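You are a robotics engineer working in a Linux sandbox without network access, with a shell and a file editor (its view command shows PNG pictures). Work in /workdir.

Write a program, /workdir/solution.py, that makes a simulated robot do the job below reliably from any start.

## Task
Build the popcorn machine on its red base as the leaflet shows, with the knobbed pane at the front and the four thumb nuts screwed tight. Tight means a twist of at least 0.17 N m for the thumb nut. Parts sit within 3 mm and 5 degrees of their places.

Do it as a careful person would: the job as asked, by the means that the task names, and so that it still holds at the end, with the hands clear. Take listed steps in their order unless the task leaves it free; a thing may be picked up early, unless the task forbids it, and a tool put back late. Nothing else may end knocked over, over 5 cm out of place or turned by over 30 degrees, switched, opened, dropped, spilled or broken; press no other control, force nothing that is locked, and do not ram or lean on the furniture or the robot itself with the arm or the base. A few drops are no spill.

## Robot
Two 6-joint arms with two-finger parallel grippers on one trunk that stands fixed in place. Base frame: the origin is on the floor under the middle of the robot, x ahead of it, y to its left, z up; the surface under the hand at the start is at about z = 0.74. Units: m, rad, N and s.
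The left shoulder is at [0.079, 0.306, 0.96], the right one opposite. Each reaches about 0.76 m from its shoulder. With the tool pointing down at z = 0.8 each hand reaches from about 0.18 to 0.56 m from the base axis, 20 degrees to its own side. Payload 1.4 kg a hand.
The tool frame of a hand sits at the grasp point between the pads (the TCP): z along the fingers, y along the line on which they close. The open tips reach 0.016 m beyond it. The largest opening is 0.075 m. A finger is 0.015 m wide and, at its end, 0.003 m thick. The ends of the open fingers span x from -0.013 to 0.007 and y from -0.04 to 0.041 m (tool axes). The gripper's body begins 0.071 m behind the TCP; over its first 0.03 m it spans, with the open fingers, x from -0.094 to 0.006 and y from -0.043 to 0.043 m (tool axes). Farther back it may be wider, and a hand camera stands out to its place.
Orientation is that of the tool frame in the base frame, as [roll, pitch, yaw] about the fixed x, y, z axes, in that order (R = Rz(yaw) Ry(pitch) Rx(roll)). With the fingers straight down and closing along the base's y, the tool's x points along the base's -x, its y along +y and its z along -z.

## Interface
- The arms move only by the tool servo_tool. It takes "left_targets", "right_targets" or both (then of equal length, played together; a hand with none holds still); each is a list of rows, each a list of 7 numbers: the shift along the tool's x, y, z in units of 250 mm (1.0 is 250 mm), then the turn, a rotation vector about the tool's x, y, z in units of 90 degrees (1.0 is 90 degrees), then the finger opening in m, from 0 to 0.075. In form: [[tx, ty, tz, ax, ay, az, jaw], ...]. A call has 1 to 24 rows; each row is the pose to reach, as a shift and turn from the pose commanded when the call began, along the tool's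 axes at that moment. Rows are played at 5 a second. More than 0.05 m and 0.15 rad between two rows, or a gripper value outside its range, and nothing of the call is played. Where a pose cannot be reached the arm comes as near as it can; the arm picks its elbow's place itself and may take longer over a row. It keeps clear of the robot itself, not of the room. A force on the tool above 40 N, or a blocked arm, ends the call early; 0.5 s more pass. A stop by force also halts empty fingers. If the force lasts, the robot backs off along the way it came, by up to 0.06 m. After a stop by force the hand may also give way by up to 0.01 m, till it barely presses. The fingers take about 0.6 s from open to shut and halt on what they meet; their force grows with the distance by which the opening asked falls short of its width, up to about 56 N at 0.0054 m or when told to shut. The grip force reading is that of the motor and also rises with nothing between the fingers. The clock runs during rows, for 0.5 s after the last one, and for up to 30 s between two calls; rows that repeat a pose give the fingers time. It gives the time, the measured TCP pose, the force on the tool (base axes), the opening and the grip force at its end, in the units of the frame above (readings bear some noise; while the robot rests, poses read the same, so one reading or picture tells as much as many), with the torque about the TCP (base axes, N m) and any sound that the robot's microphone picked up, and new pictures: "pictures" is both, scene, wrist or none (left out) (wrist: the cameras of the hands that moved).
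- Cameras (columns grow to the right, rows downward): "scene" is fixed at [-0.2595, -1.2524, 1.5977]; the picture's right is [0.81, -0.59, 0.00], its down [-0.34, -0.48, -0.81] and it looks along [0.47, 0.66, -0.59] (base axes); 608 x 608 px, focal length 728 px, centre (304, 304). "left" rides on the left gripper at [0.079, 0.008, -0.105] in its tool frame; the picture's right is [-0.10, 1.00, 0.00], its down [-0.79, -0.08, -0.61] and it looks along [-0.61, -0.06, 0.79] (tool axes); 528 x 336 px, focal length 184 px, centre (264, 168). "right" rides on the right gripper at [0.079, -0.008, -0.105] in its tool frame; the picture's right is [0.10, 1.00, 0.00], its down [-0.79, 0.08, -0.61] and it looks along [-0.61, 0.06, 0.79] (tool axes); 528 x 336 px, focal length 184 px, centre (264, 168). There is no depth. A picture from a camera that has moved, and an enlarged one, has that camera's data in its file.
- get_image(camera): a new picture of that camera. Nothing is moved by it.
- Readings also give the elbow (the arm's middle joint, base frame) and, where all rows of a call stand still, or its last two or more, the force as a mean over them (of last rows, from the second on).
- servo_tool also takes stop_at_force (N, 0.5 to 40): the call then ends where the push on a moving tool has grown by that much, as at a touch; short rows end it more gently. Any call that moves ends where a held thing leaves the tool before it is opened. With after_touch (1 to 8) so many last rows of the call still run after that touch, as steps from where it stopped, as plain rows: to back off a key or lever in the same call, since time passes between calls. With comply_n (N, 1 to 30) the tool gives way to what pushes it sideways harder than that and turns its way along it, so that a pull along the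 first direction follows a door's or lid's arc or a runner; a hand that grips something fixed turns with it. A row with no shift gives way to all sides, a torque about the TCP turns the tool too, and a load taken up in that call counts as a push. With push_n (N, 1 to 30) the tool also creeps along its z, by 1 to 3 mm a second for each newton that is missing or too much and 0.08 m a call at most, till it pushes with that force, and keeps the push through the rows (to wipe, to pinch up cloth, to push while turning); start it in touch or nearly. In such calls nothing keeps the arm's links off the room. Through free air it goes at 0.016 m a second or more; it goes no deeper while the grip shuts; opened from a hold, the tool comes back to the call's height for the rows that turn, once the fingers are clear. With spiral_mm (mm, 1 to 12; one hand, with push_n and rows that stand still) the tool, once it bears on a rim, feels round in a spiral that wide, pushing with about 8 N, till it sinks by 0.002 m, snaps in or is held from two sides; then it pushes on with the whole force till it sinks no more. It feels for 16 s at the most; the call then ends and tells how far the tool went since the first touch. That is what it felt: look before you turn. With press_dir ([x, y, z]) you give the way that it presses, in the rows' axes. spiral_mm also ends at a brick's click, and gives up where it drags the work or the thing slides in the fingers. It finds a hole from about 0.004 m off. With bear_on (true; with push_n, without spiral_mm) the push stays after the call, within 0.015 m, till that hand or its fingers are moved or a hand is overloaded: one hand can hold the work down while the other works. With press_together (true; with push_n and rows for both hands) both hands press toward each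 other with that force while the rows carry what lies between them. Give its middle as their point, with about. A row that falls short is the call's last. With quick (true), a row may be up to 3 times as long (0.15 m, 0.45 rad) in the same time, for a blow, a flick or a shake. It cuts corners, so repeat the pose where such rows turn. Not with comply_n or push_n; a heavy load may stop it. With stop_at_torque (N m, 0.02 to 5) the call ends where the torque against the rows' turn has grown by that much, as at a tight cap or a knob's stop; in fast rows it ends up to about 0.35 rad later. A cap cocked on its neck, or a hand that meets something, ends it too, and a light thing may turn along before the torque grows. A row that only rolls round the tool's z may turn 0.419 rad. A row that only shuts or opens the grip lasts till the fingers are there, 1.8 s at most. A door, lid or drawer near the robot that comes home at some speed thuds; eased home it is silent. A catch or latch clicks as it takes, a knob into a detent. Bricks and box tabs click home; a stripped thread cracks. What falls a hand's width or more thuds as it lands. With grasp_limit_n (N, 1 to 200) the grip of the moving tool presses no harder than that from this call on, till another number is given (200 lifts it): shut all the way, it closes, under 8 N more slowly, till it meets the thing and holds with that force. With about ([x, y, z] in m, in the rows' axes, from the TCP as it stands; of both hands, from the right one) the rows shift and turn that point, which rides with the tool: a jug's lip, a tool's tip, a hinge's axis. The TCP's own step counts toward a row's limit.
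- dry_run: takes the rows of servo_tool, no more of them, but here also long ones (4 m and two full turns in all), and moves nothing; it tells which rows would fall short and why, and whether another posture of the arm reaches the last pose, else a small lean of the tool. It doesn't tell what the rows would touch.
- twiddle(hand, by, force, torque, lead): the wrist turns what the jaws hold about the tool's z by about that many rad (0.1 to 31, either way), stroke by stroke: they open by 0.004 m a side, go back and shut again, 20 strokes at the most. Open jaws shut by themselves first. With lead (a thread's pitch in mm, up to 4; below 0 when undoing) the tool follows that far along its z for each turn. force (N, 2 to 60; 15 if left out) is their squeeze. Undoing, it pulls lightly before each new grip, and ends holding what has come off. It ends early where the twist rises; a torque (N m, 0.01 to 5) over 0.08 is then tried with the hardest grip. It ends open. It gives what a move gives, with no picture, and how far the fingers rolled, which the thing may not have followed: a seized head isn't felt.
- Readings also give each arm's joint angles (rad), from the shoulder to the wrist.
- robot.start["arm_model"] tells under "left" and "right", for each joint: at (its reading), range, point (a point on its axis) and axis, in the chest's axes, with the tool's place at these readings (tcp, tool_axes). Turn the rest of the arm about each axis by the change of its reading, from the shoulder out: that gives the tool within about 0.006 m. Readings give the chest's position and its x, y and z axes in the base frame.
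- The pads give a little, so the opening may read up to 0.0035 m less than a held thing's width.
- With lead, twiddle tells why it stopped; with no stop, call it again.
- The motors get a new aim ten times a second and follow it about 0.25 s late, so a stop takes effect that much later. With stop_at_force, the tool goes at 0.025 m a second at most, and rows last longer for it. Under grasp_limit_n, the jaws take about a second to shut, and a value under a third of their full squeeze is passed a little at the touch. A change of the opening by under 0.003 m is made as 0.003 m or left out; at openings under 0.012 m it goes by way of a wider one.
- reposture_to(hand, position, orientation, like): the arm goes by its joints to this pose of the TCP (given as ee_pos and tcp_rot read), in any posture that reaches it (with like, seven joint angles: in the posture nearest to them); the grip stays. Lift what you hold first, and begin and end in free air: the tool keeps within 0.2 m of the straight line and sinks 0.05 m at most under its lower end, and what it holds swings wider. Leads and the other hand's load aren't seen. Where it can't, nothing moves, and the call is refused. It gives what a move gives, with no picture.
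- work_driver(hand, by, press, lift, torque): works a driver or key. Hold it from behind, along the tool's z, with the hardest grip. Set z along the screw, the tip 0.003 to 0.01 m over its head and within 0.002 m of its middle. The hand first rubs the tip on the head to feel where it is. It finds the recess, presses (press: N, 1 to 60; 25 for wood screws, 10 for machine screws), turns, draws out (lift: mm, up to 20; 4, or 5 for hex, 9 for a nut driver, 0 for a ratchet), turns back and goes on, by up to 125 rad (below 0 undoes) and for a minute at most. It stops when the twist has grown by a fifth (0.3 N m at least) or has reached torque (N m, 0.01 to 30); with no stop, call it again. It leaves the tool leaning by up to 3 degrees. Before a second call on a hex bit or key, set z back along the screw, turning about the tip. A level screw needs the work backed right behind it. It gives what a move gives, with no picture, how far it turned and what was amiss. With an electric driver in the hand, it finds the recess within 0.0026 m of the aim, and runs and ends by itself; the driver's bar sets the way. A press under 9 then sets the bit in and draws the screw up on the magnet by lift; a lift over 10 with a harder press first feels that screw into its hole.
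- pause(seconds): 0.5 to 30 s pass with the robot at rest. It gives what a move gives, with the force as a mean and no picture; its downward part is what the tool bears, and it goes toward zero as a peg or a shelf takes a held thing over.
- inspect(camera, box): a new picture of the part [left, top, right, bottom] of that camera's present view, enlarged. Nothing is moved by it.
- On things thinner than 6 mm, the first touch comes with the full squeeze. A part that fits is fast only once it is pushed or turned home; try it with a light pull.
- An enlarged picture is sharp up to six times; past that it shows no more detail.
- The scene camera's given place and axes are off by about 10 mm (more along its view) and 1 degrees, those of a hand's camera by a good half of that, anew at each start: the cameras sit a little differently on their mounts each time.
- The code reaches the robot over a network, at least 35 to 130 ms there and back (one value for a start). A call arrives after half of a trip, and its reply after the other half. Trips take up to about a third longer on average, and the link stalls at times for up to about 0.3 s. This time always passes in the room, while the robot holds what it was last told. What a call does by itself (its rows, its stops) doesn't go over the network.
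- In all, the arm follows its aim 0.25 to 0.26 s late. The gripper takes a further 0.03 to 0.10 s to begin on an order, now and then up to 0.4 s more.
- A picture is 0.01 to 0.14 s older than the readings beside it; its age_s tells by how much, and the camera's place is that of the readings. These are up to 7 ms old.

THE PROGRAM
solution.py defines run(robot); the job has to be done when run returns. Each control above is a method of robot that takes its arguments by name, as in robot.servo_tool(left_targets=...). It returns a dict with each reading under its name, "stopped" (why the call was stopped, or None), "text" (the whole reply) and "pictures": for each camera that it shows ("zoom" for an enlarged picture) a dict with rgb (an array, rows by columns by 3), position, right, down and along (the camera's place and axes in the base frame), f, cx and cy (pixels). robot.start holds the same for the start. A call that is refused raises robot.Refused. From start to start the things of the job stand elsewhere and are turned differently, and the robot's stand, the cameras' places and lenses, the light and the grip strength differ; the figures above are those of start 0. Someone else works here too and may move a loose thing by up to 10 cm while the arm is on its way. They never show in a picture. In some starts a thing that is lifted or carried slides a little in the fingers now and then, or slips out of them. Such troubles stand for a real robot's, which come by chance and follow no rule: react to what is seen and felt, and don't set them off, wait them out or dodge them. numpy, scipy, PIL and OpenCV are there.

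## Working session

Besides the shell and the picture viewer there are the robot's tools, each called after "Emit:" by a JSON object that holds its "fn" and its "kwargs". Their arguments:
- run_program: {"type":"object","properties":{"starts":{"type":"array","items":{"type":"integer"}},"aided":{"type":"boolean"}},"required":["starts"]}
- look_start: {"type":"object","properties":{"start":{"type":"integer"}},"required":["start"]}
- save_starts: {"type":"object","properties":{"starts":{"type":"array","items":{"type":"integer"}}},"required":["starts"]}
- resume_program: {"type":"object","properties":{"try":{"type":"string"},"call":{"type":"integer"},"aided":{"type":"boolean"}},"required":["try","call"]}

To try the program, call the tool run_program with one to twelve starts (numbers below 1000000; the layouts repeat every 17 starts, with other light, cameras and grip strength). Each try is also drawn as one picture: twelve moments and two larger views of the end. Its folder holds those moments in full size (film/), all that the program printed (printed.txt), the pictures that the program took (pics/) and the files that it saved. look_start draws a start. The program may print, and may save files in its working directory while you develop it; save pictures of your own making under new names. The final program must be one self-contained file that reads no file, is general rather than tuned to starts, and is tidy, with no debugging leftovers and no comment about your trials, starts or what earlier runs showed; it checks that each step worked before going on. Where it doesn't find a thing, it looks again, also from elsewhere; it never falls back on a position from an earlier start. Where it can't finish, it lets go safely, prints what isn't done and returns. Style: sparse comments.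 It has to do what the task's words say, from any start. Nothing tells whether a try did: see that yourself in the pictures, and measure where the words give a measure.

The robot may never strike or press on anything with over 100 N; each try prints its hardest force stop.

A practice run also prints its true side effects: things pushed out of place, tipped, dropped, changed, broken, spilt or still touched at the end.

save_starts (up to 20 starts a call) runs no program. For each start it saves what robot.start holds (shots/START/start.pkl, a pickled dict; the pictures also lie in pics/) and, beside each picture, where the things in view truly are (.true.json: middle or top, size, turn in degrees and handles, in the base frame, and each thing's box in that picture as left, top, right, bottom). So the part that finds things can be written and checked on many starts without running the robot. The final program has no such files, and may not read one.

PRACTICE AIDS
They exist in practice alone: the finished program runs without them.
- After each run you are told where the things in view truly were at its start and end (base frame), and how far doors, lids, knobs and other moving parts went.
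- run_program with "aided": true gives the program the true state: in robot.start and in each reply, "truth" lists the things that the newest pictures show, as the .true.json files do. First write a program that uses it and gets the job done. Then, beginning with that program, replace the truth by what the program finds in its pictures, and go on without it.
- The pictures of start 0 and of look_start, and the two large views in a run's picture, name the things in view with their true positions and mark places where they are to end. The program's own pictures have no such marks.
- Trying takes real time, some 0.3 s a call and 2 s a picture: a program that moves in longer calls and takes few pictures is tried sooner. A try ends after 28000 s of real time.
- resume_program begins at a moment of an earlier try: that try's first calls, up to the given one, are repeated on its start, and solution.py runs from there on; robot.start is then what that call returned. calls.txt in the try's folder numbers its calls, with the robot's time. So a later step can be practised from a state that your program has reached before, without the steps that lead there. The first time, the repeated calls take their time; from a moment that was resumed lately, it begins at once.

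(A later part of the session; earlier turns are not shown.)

```bash
cd /workdir && cat src/30_vision.py src/40_arm.py src/50_world.py
```

```text
# ---------------------------------------------------------------- pictures

def spread_of(shift, angle):
    """The covariance of a pose, from how far it may be shifted (mm) and turned (mrad) along each axis."""
    return np.diag(np.r_[np.ones(3) * shift, np.ones(3) * angle] * MM) ** 2


def unhidden(points, eye, screens):
    seen = np.ones(len(points), bool)
    for shape, T, grow in screens:
        back = inv(T)
        seen[seen] = ~shape.hides(apply(back, points[seen]), apply(back, eye), grow)
    return seen


def hand_screen(picture, grow=0.003):
    return [(hand_solids(picture.jaw), picture.tool, grow)]


class Picture:
    """A hand camera's picture, with what is known of the hand that took it."""

    def __init__(self, data, arm):
        self.rgb, self.f, self.arm = data['rgb'], data['f'], arm
        self.centre = np.array([data['cx'], data['cy']]) - 0.5
        self.size = np.array(self.rgb.shape[1::-1])
        self.q, self.jaw = arm.q.copy(), arm.gap
        self.smooth = cv2.GaussianBlur(self.rgb.astype(np.float32), (0, 0), 0.7)
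        self.place()

    def place(self):
        self.tool = self.arm.pose(self.q)
        self.T = self.tool @ self.arm.mount

    def project(self, points):
        local = apply(inv(self.T), points)
        return self.centre + self.f * local[..., :2] / np.maximum(local[..., 2:], MM)

    def shows(self, points, screens=()):
        pixels = self.project(points)
        seen = (pixels > 3).all(1) & (pixels < self.size - 4).all(1)
        seen[seen] = unhidden(points[seen], self.T[:3, 3], screens)
        return seen

    def sample(self, pixels):
        pixels = pixels.astype(np.float32)
        return cv2.remap(self.smooth, pixels[..., 0], pixels[..., 1], cv2.INTER_LINEAR, borderMode=cv2.BORDER_REPLICATE)


def edge_points(shape, T, picture, screens, spacing=5):
    """Visible points on the shape's edges: places, pixels and the edges' normals in the picture."""
    ends = apply(T, shape.segments(apply(inv(T), picture.T[:3, 3])))
    pixels = picture.project(ends)
    along = pixels[:, 1] - pixels[:, 0]
    ahead = (apply(inv(picture.T), ends)[..., 2] > 0.01).all(1)
    counts = np.minimum(norm(along, axis=1), 3000) * ahead / spacing
    total = np.r_[0, np.cumsum(counts)]
    marks = np.arange(0.5, total[-1])
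    index = np.searchsorted(total, marks) - 1
    share = ((marks - total[index]) / counts[index])[:, None]
    points = ends[index, 0] + share * (ends[index, 1] - ends[index, 0])
    seen = picture.shows(points, [(shape, T, -0.12 * MM), *screens])
    along = unit(along[index[seen]])
    return points[seen], picture.project(points[seen]), np.c_[-along[:, 1], along[:, 0]]


def edge_candidates(picture, pixels, normals, reach):
    """Offsets and strengths of the picture's edges across each model edge."""
    steps = np.arange(-reach - 1, reach + 2)
    across = pixels[:, None] + steps[:, None] * normals[:, None]
    along = np.c_[normals[:, 1], -normals[:, 0]][:, None]
    left, middle, right = (picture.sample(across + k * along) for k in (-1.5, 0, 1.5))
    profile = (left + middle + right) / 3
    slope = norm(profile[:, 2:] - profile[:, :-2], axis=2) / 2
    askew = (norm(right - left, axis=2)[:, 2:-2] / 3 / (slope[:, 1:-1] + 1)) ** 2
    before, here, after = slope[:, :-2], slope[:, 1:-1], slope[:, 2:]
    peaks = np.where((here > before) & (here >= after), here, 0)
    offsets = steps[2:-2] + 0.5 * (before - after) / np.minimum(before + after - 2 * here, -1e-6)
    best = np.argsort(-peaks, 1)[:, :6]
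    peaks, offsets, askew = (np.take_along_axis(a, best, 1) for a in (peaks, offsets, askew))
    return offsets.clip(-reach, reach), peaks ** 2 / (peaks ** 2 + 20) * (1 + peaks / 100) / (1 + 4 * askew)


def edge_jacobian(picture, T, points, normals):
    local = apply(inv(picture.T), points)
    depth = local[:, 2:]
    rate = np.c_[normals, -(normals * local[:, :2]).sum(1, keepdims=True) / depth] * picture.f / depth @ picture.T[:3, :3].T
    return np.c_[rate, np.cross(points - T[:3, 3], rate)]


def soft_match(misses, strengths, sigma):
    weights = strengths * np.exp(-0.5 * (misses / sigma) ** 2)
    total = weights.sum(1)
    return (weights * misses).sum(1) / (total + 1e-9), total / (total + 0.25) / (4 * max(sigma, 0.7) ** 2)


def refine(views, T, prior, spread, reaches=(12, 5, 3)):
    """Fit a pose to the edges in views of (shape, picture, screens); gives pose, score and the edges' normal equations."""
    stiffness = np.linalg.inv(spread)
    for reach in reaches:
        found = []
        for shape, picture, screens in views:
            points, pixels, normals = edge_points(shape, T, picture, screens)
            if len(points):
                found.append((edge_jacobian(picture, T, points, normals), *edge_candidates(picture, pixels, normals, reach + 2)))
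        if not found:
            return T, 0.0, np.zeros((6, 6)), np.zeros(6)
        J, offsets, strengths = map(np.concatenate, zip(*found))
        step, home = np.zeros(6), diff(prior, T)
        for sigma in np.geomspace(reach / 2, max(reach / 6, 0.6), 8):
            miss, weight = soft_match(offsets - (J @ step)[:, None], strengths, sigma)
            information = J.T @ (J * weight[:, None])
            step += np.linalg.solve(information + stiffness, J.T @ (weight * miss) + stiffness @ (home - step))
        T = nudge(T, step)
    hits = (strengths.clip(0, 1) * np.exp(-0.5 * ((offsets - (J @ step)[:, None]) / 0.8) ** 2)).max(1)
    return T, hits.sum() / (len(hits) + 5), information, stiffness @ diff(T, prior)


def edge_field(image, blur):
    """Edge directions as doubled angles, nearly free of contrast."""
    gx, gy = cv2.Sobel(image, -1, 1, 0) / 8, cv2.Sobel(image, -1, 0, 1) / 8
    xx, xy, yy = (gx * gx).sum(2), (gx * gy).sum(2), (gy * gy).sum(2)
    return cv2.GaussianBlur(np.dstack([xx - yy, 2 * xy]) / (xx + yy + 60)[..., None], (0, 0), blur)


def doubled(normals):
    return np.c_[normals[:, 0] ** 2 - normals[:, 1] ** 2, 2 * normals[:, 0] * normals[:, 1]].astype(np.float32)


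def peaks_of(response, count, window):
    response = response.astype(np.float32)
    rows, columns = np.nonzero(response == cv2.dilate(response, np.ones((window, window))))
    best = np.argsort(-response[rows, columns])[:count]
    return np.c_[columns[best], rows[best]]


def shifted(view, T, spread, reach, count=3):
    """Poses near T at which the shape's edges, slid across the picture, fit best."""
    shape, picture, screens = view
    points, pixels, normals = edge_points(shape, T, picture, screens)
    if len(points) < 8:
        return []
    field = np.pad(edge_field(picture.smooth, 2), ((reach, reach), (reach, reach), (0, 0)))
    side = 2 * reach + 1
    response = sum(field[v:v + side, u:u + side] @ n for (u, v), n in zip(pixels.round().astype(int), doubled(normals)))
    J = edge_jacobian(picture, T, points, normals)
    solve = np.linalg.solve(J.T @ J / len(J) + 4 * np.linalg.inv(spread), J.T @ normals / len(J))
    return [nudge(T, solve @ (peak - reach)) for peak in peaks_of(response, count, 7)]


def fit(views, prior, spread, reach=40):
    starts = shifted(views[0], prior, spread, reach) + [prior]
    return max((refine(views, T, prior, spread) for T in starts), key=lambda result: result[1])


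def colour_scores(picture, pixels):
    """How much the pixels look like each of COLOURS, judged against the table's grey."""
    r, g, b = np.moveaxis(np.log(picture.sample(pixels) / picture.arm.grey + 0.03), -1, 0)

    def over(value, width=0.07):
        return 0.5 + 0.5 * np.tanh(value / width / 2)

    plain = over(0.3 - abs(r - g)) * over(0.38 - abs(g - b))
    return np.stack([over(r - g - 0.6), over(g - b - 0.5) * over(0.65 - r + g), over(-0.3 - np.maximum(r, g)),
                     over(g - 0.1) * over(0.3 - r + g) * over(0.6 - g + b), plain], -1)


def colour_match(view, T):
    shape, picture, screens = view
    points = apply(T, shape.spots[:, :3])
    seen = picture.shows(points, [(shape, T, -0.7 * MM), *screens])
    if not seen.any():
        return 0.5
    scores = colour_scores(picture, picture.project(points[seen])[None])[0]
    kinds = shape.spots[seen, 3].astype(int)
    return np.mean([scores[kinds == kind, kind].mean() for kind in set(kinds)])


# ---------------------------------------------------------------- one arm

OPEN = 0.075
STIFFNESS = np.array([80, 80, 80, 10, 10, 10])
DEADBAND = np.array([5.5, 10.5, 8, 6, 5, 8]) * 1e-3
GIVE = np.array([0, 0.8, 1.1, 4, 3.5, 0]) * 1e-3
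BEND = np.array([0.08, 0.07, 0.09, 0.04, 0.035, 0.03])
LASH = np.array([1.9, 0, 0, 0, 0, 1.1]) * 1e-3


class Arm:
    """Moves one arm by its joints and keeps the difference between read and true angles."""

    def __init__(self, robot, name):
        self.robot, self.name, self.side = robot, name, 1 if name == 'left' else -1
        self.aim, self.bias = None, np.zeros(3)
        self.read(robot.start)
        self.given_mount = inv(self.read_pose) @ self.camera_of(robot.start['pictures'][name])
        self.mount, self.offset, self.give = self.given_mount, np.zeros(6), GIVE
        self.aim, self.in_step = self.q, False
        self.sag = np.zeros(6)
        self.jaw, self.held, self.grey = OPEN, None, np.full(3, 95.0)

    @staticmethod
    def camera_of(data):
        return pose(data['position'], Rotation.from_matrix(np.c_[data['right'], data['down'], data['along']]).as_matrix())

    def read(self, reply):
        angles = Rotation.from_euler('xyz', reply[self.name + '_tcp_rot'])
        self.read_pose = pose(reply[self.name + '_ee_pos'], angles.as_matrix())
        self.take(pose(self.bias) @ self.read_pose)
        self.gap = reply[self.name + '_finger_gap']

    def take(self, T):
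        self.q = inverse(T, self.side)[0]
        if self.aim is not None:
            lag = self.aim - self.q
            self.q -= LASH * np.tanh(lag / 0.002) + BEND * (lag - lag.clip(-DEADBAND, DEADBAND))

    def error(self, q):
        return self.offset + self.give * weight_torque(q, self.side)

    def pose(self, q=None):
        q = self.q if q is None else q
        return forward(q + self.error(q), self.side)

    def joints(self, T):
        """The readings at which the tool truly has these poses, and the room left to the limits."""
        q, room = inverse(T, self.side)
        q = q - self.error(q)
        return q, np.minimum(room, np.minimum(q - LOW, HIGH - q).min(-1))

    def photo(self, box=None):
        if box is None:
            data = self.robot.get_image(camera=self.name)['pictures'][self.name]
        else:
            data = self.robot.inspect(camera=self.name, box=[float(v) for v in box])['pictures']['zoom']
        T = self.camera_of(data) @ inv(self.given_mount)
        self.bias = (T - self.read_pose)[:3, 3].clip(-0.002, 0.002)
        self.take(T)
        return Picture(data, self)

    def pixels(self, points, q=None):
        """Where points lie in the camera's whole view, and how far ahead of it."""
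        lens = self.robot.start['pictures'][self.name]
        local = apply(inv(self.pose(q) @ self.mount), points)
        return lens['f'] * local[..., :2] / np.maximum(local[..., 2:], MM) + (lens['cx'], lens['cy']), local[..., 2]

    def view_size(self):
        return np.array(self.robot.start['pictures'][self.name]['rgb'].shape[1::-1])

    def close_up(self, points, most=5.0):
        size = self.view_size()
        pixels = self.pixels(points)[0].clip(0, size)
        low, high = pixels.min(0), pixels.max(0)
        span = size * np.clip(((high - low + 16) / size).max(), 1 / most, 1)
        corner = ((low + high - span) / 2).clip(0, size - span)
        return self.photo([*corner, *(corner + span)])

    def resync(self, q=None):
        """Give the arm an absolute aim, since its rows are all relative to the last one."""
        q = (self.q if q is None else q).clip(LOW + 0.02, HIGH - 0.02)
        T, s = forward(q, self.side), -self.side
        like = [s * q[0], q[1], 0, q[2], q[3], s * q[4] + PI / 2, s * q[5]]
        try:
            reply = self.robot.reposture_to(hand=self.name, position=T[:3, 3].tolist(), like=[float(a) for a in like],
                                            orientation=Rotation.from_matrix(T[:3, :3]).as_euler('xyz').tolist())
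        except self.robot.Refused:
            return
        self.aim, self.in_step = q, not reply['stopped']
        self.read(reply)

    def send(self, aims, jaw=None, **options):
        """Play joint aims, a row each; long steps are split. False if the arm did not get through."""
        self.jaw = self.jaw if jaw is None else float(np.clip(jaw, 0, OPEN))
        rows = [self.aim]
        for aim in np.clip(aims, LOW + 0.005, HIGH - 0.005):
            step = diff(forward(aim, self.side), forward(rows[-1], self.side))
            count = 1 + int(max(norm(step[:3]) / 0.045, norm(step[3:]) / 0.135))
            rows += list(np.linspace(rows[-1], aim, count + 1)[1:])
        for first in range(1, len(rows), 24):
            batch = np.array(rows[first:first + 24])
            steps = diff(inv(forward(self.aim, self.side)) @ forward(batch, self.side), np.eye(4))
            table = np.c_[steps[:, :3] / 0.25, steps[:, 3:] / (PI / 2), [self.jaw] * len(batch)]
            reply = self.robot.servo_tool(**{self.name + '_targets': table.tolist()}, **options)
            self.aim = batch[-1]
            self.read(reply)
            if reply['stopped'] or any(key.startswith(self.name + ' hand') for key in reply):
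                self.aim, self.in_step = self.q, False
                return False
        return True

    def glide(self, path, speed=1.0):
        """Follow joint waypoints, easing into and out of each leg."""
        rows, start = [], self.aim
        for goal in np.asarray(path) + self.sag:
            T = forward(np.linspace(start, goal, 9), self.side)
            steps = diff(T[1:], T[:-1])
            length = max(norm(steps[:, :3], axis=1).max() / 0.043, norm(steps[:, 3:], axis=1).max() / 0.13) * 8 / speed
            pace = np.r_[0.4, np.ones(int(length)), 0.4]
            rows += list(start + (np.cumsum(pace) / pace.sum())[:, None] * (goal - start))
            start = goal
        return self.send(rows + rows[-1:])

    def levers(self, q, at):
        """Joint torques for a unit force along each axis, at a point that rides with the tool."""
        J = jacobian(q, self.side)
        return J[..., :3] + np.cross(J[..., 3:], (forward(q, self.side)[..., :3, :3] @ at)[..., None, :])

    def steer(self, poses, force=0 * Z, at=0 * Z, **options):
        """Follow tool poses, a row each, leading each joint through its friction and bearing on with the force."""
        path, way, mark, aims = self.joints(np.reshape(poses, (-1, 4, 4)))[0], np.zeros(6), self.q, []
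        for q, push in zip(path, np.broadcast_to(force, (len(path), 3))):
            moved = abs(q - mark) > 0.001
            way, mark = np.where(moved, np.sign(q - mark), way), np.where(moved, q, mark)
            aims.append(q + self.sag + way * DEADBAND + self.levers(q, at) @ push / STIFFNESS)
        return self.send(aims, **options)

    def line(self, goal, step=0.012, **options):
        far = diff(goal, self.pose())
        return self.steer(between(self.pose(), goal, 2 + int(max(norm(far[:3]), norm(far[3:]) * 0.2) / step)), **options)

    def reach(self, goal, tolerance=0.002, step=0.012):
        """Go straight to a pose in free air, learning how much the arm sags."""
        for _ in range(3):
            if not self.line(goal, step):
                raise Trouble('the %s arm was stopped' % self.name)
            miss = self.joints(goal)[0] - self.q
            self.sag = (self.sag + miss ** 3 / (miss ** 2 + 0.005 ** 2)).clip(-0.08, 0.08)
            if norm(diff(goal, self.pose()) * (1, 1, 1, 0.2, 0.2, 0.2)) < tolerance:
                break

    def force(self, at=0 * Z):
        """The force that the tool exerts, from how far the soft joints are held back."""
        weight = 1 / (DEADBAND * STIFFNESS)
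        return np.linalg.lstsq(self.levers(self.q, at) * weight[:, None], (self.aim - self.q - self.sag) / DEADBAND, rcond=None)[0]

    def grip(self, jaw, rows=4, **options):
        return self.send([self.aim] * rows, jaw, **options)


# ---------------------------------------------------------------- things and free paths

class Thing:
    """A part, whose pose is kept relative to what carries it: the table, a hand or the base."""

    def __init__(self, name, shape, T, carrier=None):
        self.name, self.shape, self.carrier, self.local = name, shape, carrier, T
        self.kind = self.grip = None

    def pose(self):
        return self.local if self.carrier is None else self.carrier.pose() @ self.local

    def put(self, T, carrier=None):
        self.carrier, self.local = carrier, T if carrier is None else inv(carrier.pose()) @ T

    def points(self, margin=0.0):
        return (apply(self.pose(), self.shape.hull)[:, None] + np.r_[np.eye(3), -np.eye(3)] * margin).reshape(-1, 3)

    def distance(self, points, T=None, within=0.1):
        local = apply(inv(self.pose() if T is None else T), points.reshape(-1, 3))
        hull = self.shape.hull
        out = norm(np.maximum(np.maximum(hull.min(0) - local, local - hull.max(0)), 0), axis=1)
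        near = out < within
        out[near] = np.maximum(self.shape.distance(local[near]), np.where(out[near] > 0, out[near], -1))
        return out.reshape(points.shape[:-1])


ARM_BALLS = [(1, (0, 0, z), 0.05) for z in (0, .07, .14, .2, .264)]
ARM_BALLS += [(2, (-.06, 0, z), 0.04) for z in (0, .06, .12, .18, .245)] + [(3, (0, 0, .074), 0.048)]


def arm_balls(q, side, jaw):
    """Centres and radii of spheres that fill the arm; the hand's come first."""
    F, hand = frames(q, side), hand_balls(jaw, side)
    links = np.stack([apply(F[link], at) for link, at, _ in ARM_BALLS], -2)
    return np.concatenate([apply(F[6], hand[:, :3]), links], -2), np.r_[hand[:, 3], [r for _, _, r in ARM_BALLS]]


class World:
    def __init__(self, robot):
        self.left, self.right = Arm(robot, 'left'), Arm(robot, 'right')
        self.table, self.things = 0.74, []
        body = Shape().block(310, 860, 760, 852).drum(70, 852, 70, 1600, (-40, 0))
        for side in (-1, 1):
            body.drum(110, 852, 110, 1010, (60, 300 * side))
        self.body = Thing('robot', body, np.eye(4))
        self.random = np.random.default_rng(0)

    def other(self, arm):
        return self.left if arm is self.right else self.right

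    def clearance(self, arm, q, jaw, skip=(), load=None, partner=True, extra=()):
        """Least distance from the arm, and from a load (thing, pose in the tool), to everything else."""
        q = np.atleast_2d(q)
        true = q + arm.error(q)
        centres, radii = arm_balls(true, arm.side, jaw)
        own = np.arange(len(radii)) >= len(radii) - len(ARM_BALLS)
        if load:
            points = apply(forward(true, arm.side) @ load[1], load[0].shape.hull)
            centres = np.concatenate([centres, points], 1)
            radii, own = np.r_[radii, np.zeros(points.shape[1])], np.r_[own, np.zeros(points.shape[1], bool)]
            skip = (*skip, load[0])
        least = (centres[..., 2] - radii).min(1) - self.table
        least = np.minimum(least, (self.body.distance(centres[:, ~own]) - radii[~own]).min(1) - 0.005)
        for thing in (*self.things, *extra):
            if thing not in skip:
                least = np.minimum(least, (thing.distance(centres) - radii).min(1))
        if partner:
            other = self.other(arm)
            theirs, sizes = arm_balls(other.q + other.error(other.q), other.side, other.gap)
            near = norm(centres[:, ::4, None] - theirs[::4], axis=-1).min((1, 2)) < 0.25
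            if near.any():
                apart = norm(centres[near, :, None] - theirs, axis=-1) - radii[:, None] - sizes
                least[near] = np.minimum(least[near], apart.min((1, 2)) - 0.005)
        return least

    def route(self, arm, goal, margin=0.025):
        """Joint waypoints to the goal through free air, by a small roadmap."""
        load = arm.held and (arm.held, arm.held.local)
        jaw = max(arm.gap, arm.jaw)

        def clear(q):
            return self.clearance(arm, q, jaw, load=load)

        def span(a, b):
            return norm((a - b) * (0.45, 0.4, 0.35, 0.22, 0.18, 0.13), axis=-1)

        def free(a, b):
            q = np.linspace(a, b, 3 + int(span(a, b) / 0.012))
            need = np.minimum(margin, (at_ends - 0.002 + 0.15 * span(q[:, None], ends)).min(1))
            return (clear(q[::4]) >= need[::4]).all() and (clear(q) >= need).all()

        ends = np.array([arm.q, goal])
        at_ends = clear(ends)
        if free(*ends):
            return [goal]
        nodes, blocked, passed = ends, {(0, 1)}, set()
        for scatter in (0.15, 0.3, 0.5):
            T = arm.pose(ends)[:, None]
            lifts = grid((0, 0.04, 0.09, 0.15), (0, 0.04, 0.09, 0.15))
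            backed = arm.joints(pose(lifts[0][:, None] * Z) @ T @ pose(-lifts[1][:, None] * Z))[0].reshape(-1, 6)
            mixed = arm.q + self.random.random((120, 1)) * (goal - arm.q) + self.random.normal(0, scatter, (120, 6))
            fresh = np.r_[backed, mixed + scatter * np.array([0, -1, 0, -1, 0, 0])].clip(LOW + 0.06, HIGH - 0.06)
            fresh[:, 2] = np.maximum(fresh[:, 2], 0.5)
            nodes = np.r_[nodes, fresh[clear(fresh) >= np.minimum(margin, at_ends.min() + 0.008)]]
            cost = span(nodes[:, None], nodes) + 0.05
            for i, j in blocked:
                cost[i, j] = cost[j, i] = np.inf
            for _ in range(150):
                before = dijkstra(cost, indices=1, return_predecessors=True)[1]
                path = [0]
                while path[-1] != 1 and before[path[-1]] >= 0:
                    path.append(before[path[-1]])
                if path[-1] != 1:
                    break
                for i, j in zip(path, path[1:]):
                    if (i, j) not in passed and not free(nodes[i], nodes[j]):
                        cost[i, j] = cost[j, i] = np.inf
                        blocked.add((i, j))
                        break
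                    passed.add((i, j))
                else:
                    return list(nodes[path[1:]])
        if margin > 0.012:
            return self.route(arm, goal, 0.012)
        raise Trouble('no free way for the %s arm' % arm.name)

    def travel(self, arm, goal):
        if not arm.in_step and self.clearance(arm, arm.q, arm.gap, load=arm.held and (arm.held, arm.held.local))[0] > 0.02:
            arm.resync()
        if not arm.glide(self.route(arm, goal), 0.7 if arm.held else 1.0):
            raise Trouble('the %s arm was stopped on its way' % arm.name)

    def screens(self, arm, *things):
        """What may hide these things from the arm's camera, apart from its own hand."""
        out = [(other.shape, other.pose(), 0.001) for other in self.things if other not in things and len(other.shape.lines)]
        return out + [(hand_solids(self.other(arm).gap), self.other(arm).pose(), 0.003)]

    def views(self, shape, pictures, *things):
        return [(shape, picture, hand_screen(picture, 0.0015) + self.screens(picture.arm, *things)) for picture in pictures]
```

```bash
cd /workdir && cat src/60_survey.py src/62_search.py src/64_kinds.py src/70_scene.py
```

```text
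# ---------------------------------------------------------------- calibration

def whitener(covariance):
    return np.linalg.inv(np.linalg.cholesky(covariance))


def find_mount(pictures):
    """The camera's place on the hand, from pictures of the shut and the open fingers."""
    for picture in pictures:
        picture.T = picture.arm.given_mount
    views = [(finger_edges(picture.jaw), picture, ()) for picture in pictures]
    T, score = fit(views, np.eye(4), spread_of(7, 12), 70)[:2]
    return inv(T) @ pictures[0].T, score


def solve_arms(arms, mounts, sightings, base, table):
    """Joint errors and camera mounts that make all sightings of the base agree; gives its pose and the misfits."""
    terms = []
    for picture, T, information in sightings:
        J = jacobian(picture.q, picture.arm.side)
        J[:, :3] += np.cross(J[:, 3:], T[:3, 3] - picture.tool[:3, 3])
        covariance = 4 * np.linalg.inv(information + np.eye(6) * 1e4) + J.T @ J * 0.001 ** 2 + np.eye(6) * 0.0001 ** 2
        terms.append((inv(picture.T) @ T, whitener(covariance)))
    seen, weights = map(np.array, zip(*terms))
    q = np.array([picture.q for picture, _, _ in sightings])
    owner = np.array([arms.index(picture.arm) for picture, _, _ in sightings])
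    level = upright((*base[:2, 3], table + BASE_TOP), yaw_of(base))

    def misfits(x):
        out = np.zeros((len(q), 6))
        for k, (arm, (offset, mount, give)) in enumerate(zip(arms, x[6:].reshape(-1, 3, 6))):
            arm.offset, arm.mount, arm.give = offset, nudge(arm.given_mount, mount), GIVE + give
            mine = owner == k
            if mine.any():
                out[mine] = diff(arm.pose(q[mine]) @ arm.mount @ seen[mine], nudge(level, x[:6]))
        return (weights @ out[..., None])[..., 0]

    def residuals(x):
        out = misfits(x)
        out = [(out / np.sqrt(1 + (out ** 2).sum(1, keepdims=True) / 40)).ravel(), x / spread]
        for arm in arms:
            if arm in mounts:
                out.append(diff(inv(arm.mount @ inv(mounts[arm])), np.eye(4)) / ([0.0006, 0.0003, 0.0008] + [0.005, 0.004, 0.006]))
        return np.concatenate(out)

    spread = np.r_[0.1, 0.1, 0.002, 3e-4, 3e-4, 0.5, ([0.03] * 6 + [0.006] * 3 + [0.01] * 3 + list(GIVE * 0.5 + 1e-5)) * len(arms)]
    x = least_squares(residuals, np.zeros(len(spread)), x_scale=spread, max_nfev=30).x
    return nudge(level, x[:6]), norm(misfits(x), axis=1)


# ---------------------------------------------------------------- finding things on the table

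CELL = 0.0025
AREA = np.array([(0.16, -0.84), (0.86, 0.54)])
LYING = spread_of((10, 10, 1.5), (6, 6, 150))
ROUGH = spread_of((20, 20, 15), (40, 40, 150))


def table_grey(pictures, table):
    points = grid(np.arange(0.3, 0.7, 0.01), np.arange(-0.6, 0.4, 0.01), [table]).T
    colours = np.concatenate([p.sample(p.project(points)[None])[0][p.shows(points, hand_screen(p))] for p in pictures])
    return np.median(colours[np.ptp(colours, axis=1) < 0.35 * colours.max(1)], 0)


class Survey:
    """Pictures of the table, seen as maps of edges and colours at any height."""

    def __init__(self, world, pictures):
        self.world, self.pictures, self.maps = world, pictures, {}
        for picture in pictures:
            picture.place()
        self.cells = np.stack(np.meshgrid(*(np.arange(*span, CELL) for span in AREA.T), indexing='ij'), -1)

    def map(self, level):
        if level not in self.maps:
            points = np.dstack([self.cells, np.full(self.cells.shape[:2], self.world.table + level)])
            total, weights = 0, 1e-6
            for picture in self.pictures:
                coarse = points[::4, ::4]
                seen = picture.shows(coarse.reshape(-1, 3), hand_screen(picture)).reshape(coarse.shape[:2])
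                seen = cv2.resize(cv2.erode(np.uint8(seen), np.ones((2, 2))), points.shape[1::-1], interpolation=cv2.INTER_NEAREST)
                pixels = picture.project(points)
                weight = np.float32(seen / norm(points - picture.T[:3, 3], axis=-1) ** 4)[..., None]
                total = total + weight * np.dstack([edge_field(picture.sample(pixels), 1), colour_scores(picture, pixels)])
                weights = weights + weight
            self.maps[level] = np.float32(total / weights)
        return self.maps[level]

    def propose(self, shape, level, count):
        """Upright poses at which the shape's edges and colours at that level fit the map best."""
        lines = shape.lines[(abs(shape.lines[..., 2] - level) < 0.0035).all(1)]
        lengths = norm(lines[:, 1] - lines[:, 0], axis=1)
        index = np.repeat(np.arange(len(lines)), 1 + (lengths / CELL).astype(int))
        share = (np.arange(len(index)) - np.searchsorted(index, index) + 0.5) / np.bincount(index)[index]
        points = lines[index, 0] + share[:, None] * (lines[index, 1] - lines[index, 0])
        spots = shape.spots[abs(shape.spots[:, 2] - level) < 0.022]
        radius = norm(np.r_[points, spots[:, :3]][:, :2], axis=1).max()
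        half, layers = int(radius / CELL) + 2, self.map(level)
        best, best_yaw = np.full(layers.shape[:2], -1.0), np.zeros(layers.shape[:2])
        for yaw in np.arange(0, shape.period + 1e-6, min(0.2, 0.009 / radius)):
            R, kernel = turn(2, yaw), np.zeros((2 * half + 1, 2 * half + 1, layers.shape[2]), np.float32)
            along = unit(lines[index, 1] - lines[index, 0]) @ R.T
            i, j = (np.round((points @ R.T)[:, :2] / CELL).astype(int) + half).T
            np.add.at(kernel[..., :2], (i, j), doubled(along * (1, -1, 0)) * 2 / len(points))
            i, j = (np.round((spots[:, :3] @ R.T)[:, :2] / CELL).astype(int) + half).T
            np.add.at(kernel, (i, j, 2 + spots[:, 3].astype(int)), 1 / len(spots))
            response = sum(cv2.filter2D(layers[..., k], -1, kernel[..., k], borderType=cv2.BORDER_CONSTANT)
                           for k in range(layers.shape[2]) if kernel[..., k].any())
            best_yaw[response > best] = yaw
            best = np.maximum(best, response)
        return [upright((*self.cells[i, j], self.world.table), best_yaw[i, j]) for j, i in peaks_of(best, count, 9)]

    def judge(self, shape, T, thing=None, spread=LYING, count=3):
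        """The pose fitted in the pictures that show the place best, and how well it looks there."""
        points, ranked = apply(T, shape.hull[::max(1, len(shape.hull) // 40)]), []
        for picture in self.pictures:
            if picture.shows(points).mean() > 0.4:
                screens = hand_screen(picture) + self.world.screens(picture.arm, thing)
                ranked.append((picture.shows(points, screens).mean() ** 2 / norm(picture.T[:3, 3] - T[:3, 3]), picture, screens))
        results = []
        for worth, picture, screens in sorted(ranked, key=lambda item: -item[0])[:count]:
            view = (shape, picture, screens)
            fitted, score = fit([view], T, spread, 50 if spread is ROUGH else 12)[:2]
            results.append((score * colour_match(view, fitted), worth, fitted))
        if not results:
            return 0.0, T
        score = np.average([r[0] for r in results], weights=[r[1] + 1e-6 for r in results])
        return score, max(results, key=lambda r: r[0] * r[1])[2]

    def find(self, kind, spread=LYING, thing=None, count=5):
        """Places where a thing of this kind may stand, the likeliest first, as (score, pose)."""
        found, shape, lift = [], kind.shape, pose(kind.floor * Z)
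        for T in self.propose(Shape(shape.period).add(shape, lift), kind.level, 30):
            middle = apply(T, [(0, 0, 0.008)])
            if len(found) < count and all(other.distance(middle)[0] > 0.004 for other in self.world.things if other is not thing):
                turns = (0, PI) if shape.period == 2 * PI else (0,)
                found.append(max((self.judge(shape, T @ lift @ upright((0, 0, 0), a), thing, spread) for a in turns), key=lambda r: r[0]))
        return sorted(found, key=lambda r: -r[0]) or [(0.0, None)]


# ---------------------------------------------------------------- the parts and where to grip them

def degrees(first, last, step):
    return np.radians(np.arange(first, last + 1e-6, step))


def round_grips(z, tilts):
    heading, tilt = grid(degrees(0, 345, 15), tilts)
    return tool(z * MM * Z, heading, tilt), 0.3 * abs(tilt - 0.15)


def flat_grips(points, tilts, headings=(0, PI)):
    index, heading, tilt = grid(range(len(points)), headings, tilts)
    points = np.array(points, float)[index.astype(int)]
    return tool(points[:, :3] * MM, heading, tilt), points[:, 3] + 0.3 * abs(tilt - 0.1)


def wall_grips(radius, z, angles, tilts, cost=0.0):
    poses, costs = flat_grips([(0, radius, z, cost)], tilts)
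    return (upright((0, 0, 0), angles)[:, None] @ poses).reshape(-1, 4, 4), np.tile(costs, len(angles))


def joined(*families):
    return tuple(np.concatenate(column) for column in zip(*families))


class Kind:
    """A shape, its level that shows best from above, and grips with their costs and the width they close on."""

    def __init__(self, shape, level, width, grips, floor=0.0):
        self.shape, self.level, self.width, self.floor = shape, level * MM, width * MM, floor * MM
        self.grips, self.costs = grips
        self.opening, self.squeeze, self.passable = min(self.width + 0.018, OPEN), 200, level > 60 and width < 5


def plate_grips(a, z, lower):
    """Grips on the top edge of an upright plate, and on its sides at these heights."""
    top = [(x, 0, z, abs(x) / 250) for x in np.linspace(12 - a / 2, a / 2 - 12, 7)]
    sides = [flat_grips([(x, 0, low, 0.4) for low in lower], degrees(45, 105, 15), [heading])
             for x, heading in ((10 - a / 2, 0), (a / 2 - 10, PI))]
    return joined(flat_grips(top, degrees(-30, 70, 10)), *sides)


def pane_kind(a, knob=False):
    return Kind(pane_shape(a, knob), 129, 3, plate_grips(a, 119, (70, 95, 115)))


def socket_grips():
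    walls = [([(i * 94.1, j * 65, -8, 0) for i, j in CORNERS], (-PI / 2, PI / 2)), ([(i * 80, j * 79.1, -8, 0) for i, j in CORNERS], (0, PI))]
    poses, costs = joined(*(flat_grips(points, degrees(14, 34, 10), headings) for points, headings in walls))
    return poses @ pose((0.001, 0, -0.016)), costs


TILTS = degrees(-20, 50, 10)
KINDS = {
    'base': Kind(base_shape(), 50, 7.8, socket_grips(), floor=50),
    'pan': Kind(pan_shape(), 20, 3, joined(wall_grips(47.5, 22, np.array([0, PI]), TILTS),
                                           wall_grips(62.5, 22, np.array([1, 3]) * PI / 2, TILTS, 0.2))),
    'heater': Kind(heater_shape(), 22, 51, round_grips(20, TILTS)),
    'pot': Kind(pot_shape(), 48, 4, wall_grips(42.5, 48, degrees(0, 345, 15), TILTS)),
    'stirrer': Kind(stirrer_shape(), 8, 18, round_grips(29, TILTS)),
    'lid': Kind(lid_shape(), 7, 21, round_grips(31, TILTS)),
    'post': Kind(post_shape(), 157, 20, flat_grips([(0, 0, z, abs(z - 130) / 500) for z in (70, 100, 130, 150)],
                                                   degrees(-30, 100, 10), degrees(0, 270, 90))),
    'narrow pane': pane_kind(118),
    'wide pane': pane_kind(148),
    'knobbed pane': pane_kind(148, True),
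    'roof': Kind(roof_shape(), 8, 16, flat_grips([(x, -10, 27, abs(x) / 100) for x in (-20, 0, 20)], TILTS)),
    'nut': Kind(nut_shape(), 11, 25, round_grips(17, TILTS)),
    'cup': Kind(cup_shape(), 41, 41, round_grips(39, TILTS)),
    'sign': Kind(sign_shape(), 62, 4, plate_grips(110, 56, [48])),
}
RACKS = (
    ('pane rack', pane_rack(), 0.134, [('sign', (0, 0, 13)), ('knobbed pane', (0, 50, 5)), ('narrow pane', (0, 100, 5)),
                                       ('narrow pane', (0, 150, 5)), ('wide pane', (0, 200, 5))]),
    ('post rack', post_rack(), 0.163, [('post', (0, y, 6)) for y in (-90, -30, 30, 90)]),
)


# ---------------------------------------------------------------- learning the scene

def viewpoints(arm, target, distance, heading, pitch, roll):
    """Tool poses from which the camera sees the target beside the fingers."""
    R = tool(np.zeros(3), heading, pitch, roll)[..., :3, :3]
    return pose(target - R @ (-np.sin(0.3), 0, np.cos(0.3)) * distance[:, None] - R @ arm.mount[:3, 3], R)


def bearing(arm, point):
    return np.arctan2(*(point - shoulder(arm.side))[1::-1])


class Scene(World):
    """Calibrates the arms and finds the parts."""

    def add(self, name, T):
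        thing = Thing(name, KINDS[name].shape, T)
        thing.kind = KINDS[name]
        self.things.append(thing)
        return thing

    def named(self, name):
        return [thing for thing in self.things if thing.name == name]

    def rest(self, arm):
        q = inverse(tool(shoulder(arm.side) + (0.12, 0.2 * arm.side, 0.1), 1.03 * arm.side, 0.5), arm.side)[0]
        if norm(q - arm.q) > 0.1:
            self.travel(arm, q)

    def sweep(self, arm, shift=0.0):
        """Pictures of the table from above, on this arm's side."""
        pictures, (width, height) = [], arm.view_size()
        if arm.jaw < OPEN and not arm.held:
            arm.grip(OPEN)
        for heading in np.array((-0.15, -0.9) if arm is self.left else (-0.7, -0.1, 0.55)) + shift:
            for r, z, pitch in ((0.26, 1.0, 0.05), (0.32, 1.1, 0.45)):
                p = shoulder(arm.side) * (1, 1, 0) + turn(2, heading) @ (r, 0, z)
                T = tool(p + np.arange(0, 0.12, 0.02)[:, None] * Z, heading, pitch + np.arange(6) * 0.12)
                q, room = inverse(T, arm.side)
                usable = np.flatnonzero((room > 0.03) & (self.clearance(arm, q, OPEN) > 0.025))
                if len(usable):
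                    self.travel(arm, q[usable[0]])
                    pictures += [arm.photo([left * width, 0, (left + 0.5) * width, height / 2]) for left in (0.04, 0.46)]
        return pictures

    def finger_pictures(self, arm):
        width, height = arm.view_size()
        pictures = []
        for jaw in (0, OPEN):
            arm.grip(jaw, 7)
            pictures.append(arm.photo([0.3 * width, 0.3 * height, 0.7 * width, 0.7 * height]))
        return pictures

    def circle_round(self, arm, T, count=10):
        """Pictures of the base from postures that differ as much as they can."""
        draw, target = self.random.uniform, T[:3, 3]
        q, room = arm.joints(viewpoints(arm, target, draw(0.24, 0.42, 3000), bearing(arm, target) + draw(-1.3, 1.3, 3000),
                                        draw(-0.2, 0.9, 3000), draw(-2, 2, 3000)))
        q = q[room > 0.15][:300]
        q = q[self.clearance(arm, q, OPEN) > 0.03]
        chosen, pictures = list(q[:1]), []
        while 0 < len(chosen) < count:
            chosen.append(q[norm((q[:, None] - chosen) * (3, 1, 1, 1, 1.3, 0.7), axis=2).min(1).argmax()])
        while chosen:
            try:
                self.travel(arm, chosen.pop(int(norm(arm.q - chosen, axis=1).argmin())))
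                pictures.append(arm.close_up(target + grid((-0.12, 0.12), (-0.12, 0.12), (-0.02, 0.02)).T))
            except Trouble:
                continue
        self.rest(arm)
        return pictures

    def calibrate(self, T, mounts):
        """Work out both arms' errors from views of the base; gives the base's pose and those views."""
        arms, shape = [self.left, self.right], KINDS['base'].shape
        pictures = [picture for arm in arms for picture in self.circle_round(arm, T)]
        for spread, reach in ((spread_of(20, 40), 100), (spread_of(4, 10), 30), (spread_of(3, 10), 15)):
            sightings = []
            for picture in pictures:
                picture.place()
                seen, score, information, _ = fit([(shape, picture, hand_screen(picture))], T, spread, reach)
                if score > 0.5:
                    sightings.append((picture, seen, information))
            if len(sightings) < 6:
                raise Trouble('the base was not seen often enough')
            T, misfits = solve_arms(arms, mounts, sightings, T, self.table)
        if min(sum(p.arm is arm and m < 6 for (p, _, _), m in zip(sightings, misfits)) for arm in arms) < 7:
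            raise Trouble('the views of the base disagree')
        return T, pictures

    def facing(self, T, pictures):
        """The base's pose, turned so that the label is at its front."""
        redness = []
        for way in (1, -1):
            points, scores = apply(T, grid((-70, -40, 30, 75), [-83.5 * way], (-10, -36)).T * MM), [0.5]
            for picture in pictures:
                picture.place()
                if unit(picture.T[:3, 3] - points.mean(0)) @ T[:3, 1] * way < -0.15:
                    seen = picture.shows(points, hand_screen(picture))
                    scores += list(colour_scores(picture, picture.project(points)[None])[0, seen, 0])
            redness.append(np.mean(scores))
        return T @ upright((0, 0, 0), PI * (redness[0] > redness[1]))

    def learn(self):
        arms, mounts = (self.left, self.right), {}
        self.things = [Thing('unseen', Shape().block(700, 1800, 0, 190), pose((0.6, 0, self.table)))]
        for arm in arms:
            self.rest(arm)
        for attempt in range(3):
            pictures = []
            for arm in arms:
                own = self.sweep(arm, 0.15 * attempt * (-1) ** attempt)
                arm.grey, pictures = table_grey(own, self.table), pictures + own
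                mount, score = find_mount(self.finger_pictures(arm))
                if score > 0.6:
                    arm.mount = mounts[arm] = mount
                self.rest(arm)
            unseen, self.things = self.things, []
            try:
                found = Survey(self, [p for p in pictures if p.arm is self.right]).find(KINDS['base'], ROUGH)
                self.things = unseen
                T, views = self.calibrate(found[0][1], mounts)
                self.table, self.things = T[2, 3] - BASE_TOP, []
                self.base = self.add('base', self.facing(T, pictures + views))
                self.take_stock(Survey(self, pictures))
                return
            except Trouble as trouble:
                print('Looking again:', trouble)
                self.things = unseen
        raise Trouble('not all parts were found')

    def take_stock(self, survey):
        for name, rack, level, slots in RACKS:
            whole = Shape(rack.period).add(rack)
            for kind, at in slots:
                whole.add(KINDS[kind].shape, pose(np.array(at) * MM))
            score, T = survey.find(Kind(whole, level / MM, 0, (None, None)))[0]
            if score < 0.2:
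                raise Trouble('the %s was not found' % name)
            self.things.append(Thing(name, rack, T))
            for kind, at in slots:
                self.add(kind, T @ pose(np.array(at) * MM))
        self.fence_leaflet(survey)
        for name in ('roof', 'pan', 'pot', 'lid', 'heater', 'cup', 'stirrer', 'nut', 'nut', 'nut', 'nut'):
            score, T = survey.find(KINDS[name])[0]
            if score < 0.25:
                raise Trouble('the %s was not found' % name)
            self.add(name, T)
        parts = [thing for thing in self.things if thing.kind]
        self.table_edge = min(apply(part.pose(), part.shape.hull)[:, 0].min() for part in parts) - 0.01

    def fence_leaflet(self, survey):
        """The leaflet on its stand shows as the largest pale patch at the back."""
        pale = (survey.map(0.008)[..., 2 + COLOURS.index('cream')] > 0.7) & (survey.cells[..., 0] > 0.55)
        pale = cv2.morphologyEx(cv2.morphologyEx(np.uint8(pale), cv2.MORPH_OPEN, np.ones((3, 3))), cv2.MORPH_CLOSE, np.ones((9, 9)))
        count, labels, stats, _ = cv2.connectedComponentsWithStats(pale)
        for label in range(1, count):
            if stats[label, cv2.CC_STAT_AREA] * CELL ** 2 > 0.012 and stats[label, cv2.CC_STAT_WIDTH] * CELL > 0.25:
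                points = survey.cells[labels == label]
                front, (right, left) = np.percentile(points[:, 0], 2), np.percentile(points[:, 1], (1, 99))
                shape = Shape()
                for k in range(4):
                    shape.block(200, (left - right) / MM, 0, 70 + 60 * k, (100 + 25 * k, 0))
                self.things.append(Thing('leaflet', shape, pose((front, (left + right) / 2, self.table))))
```

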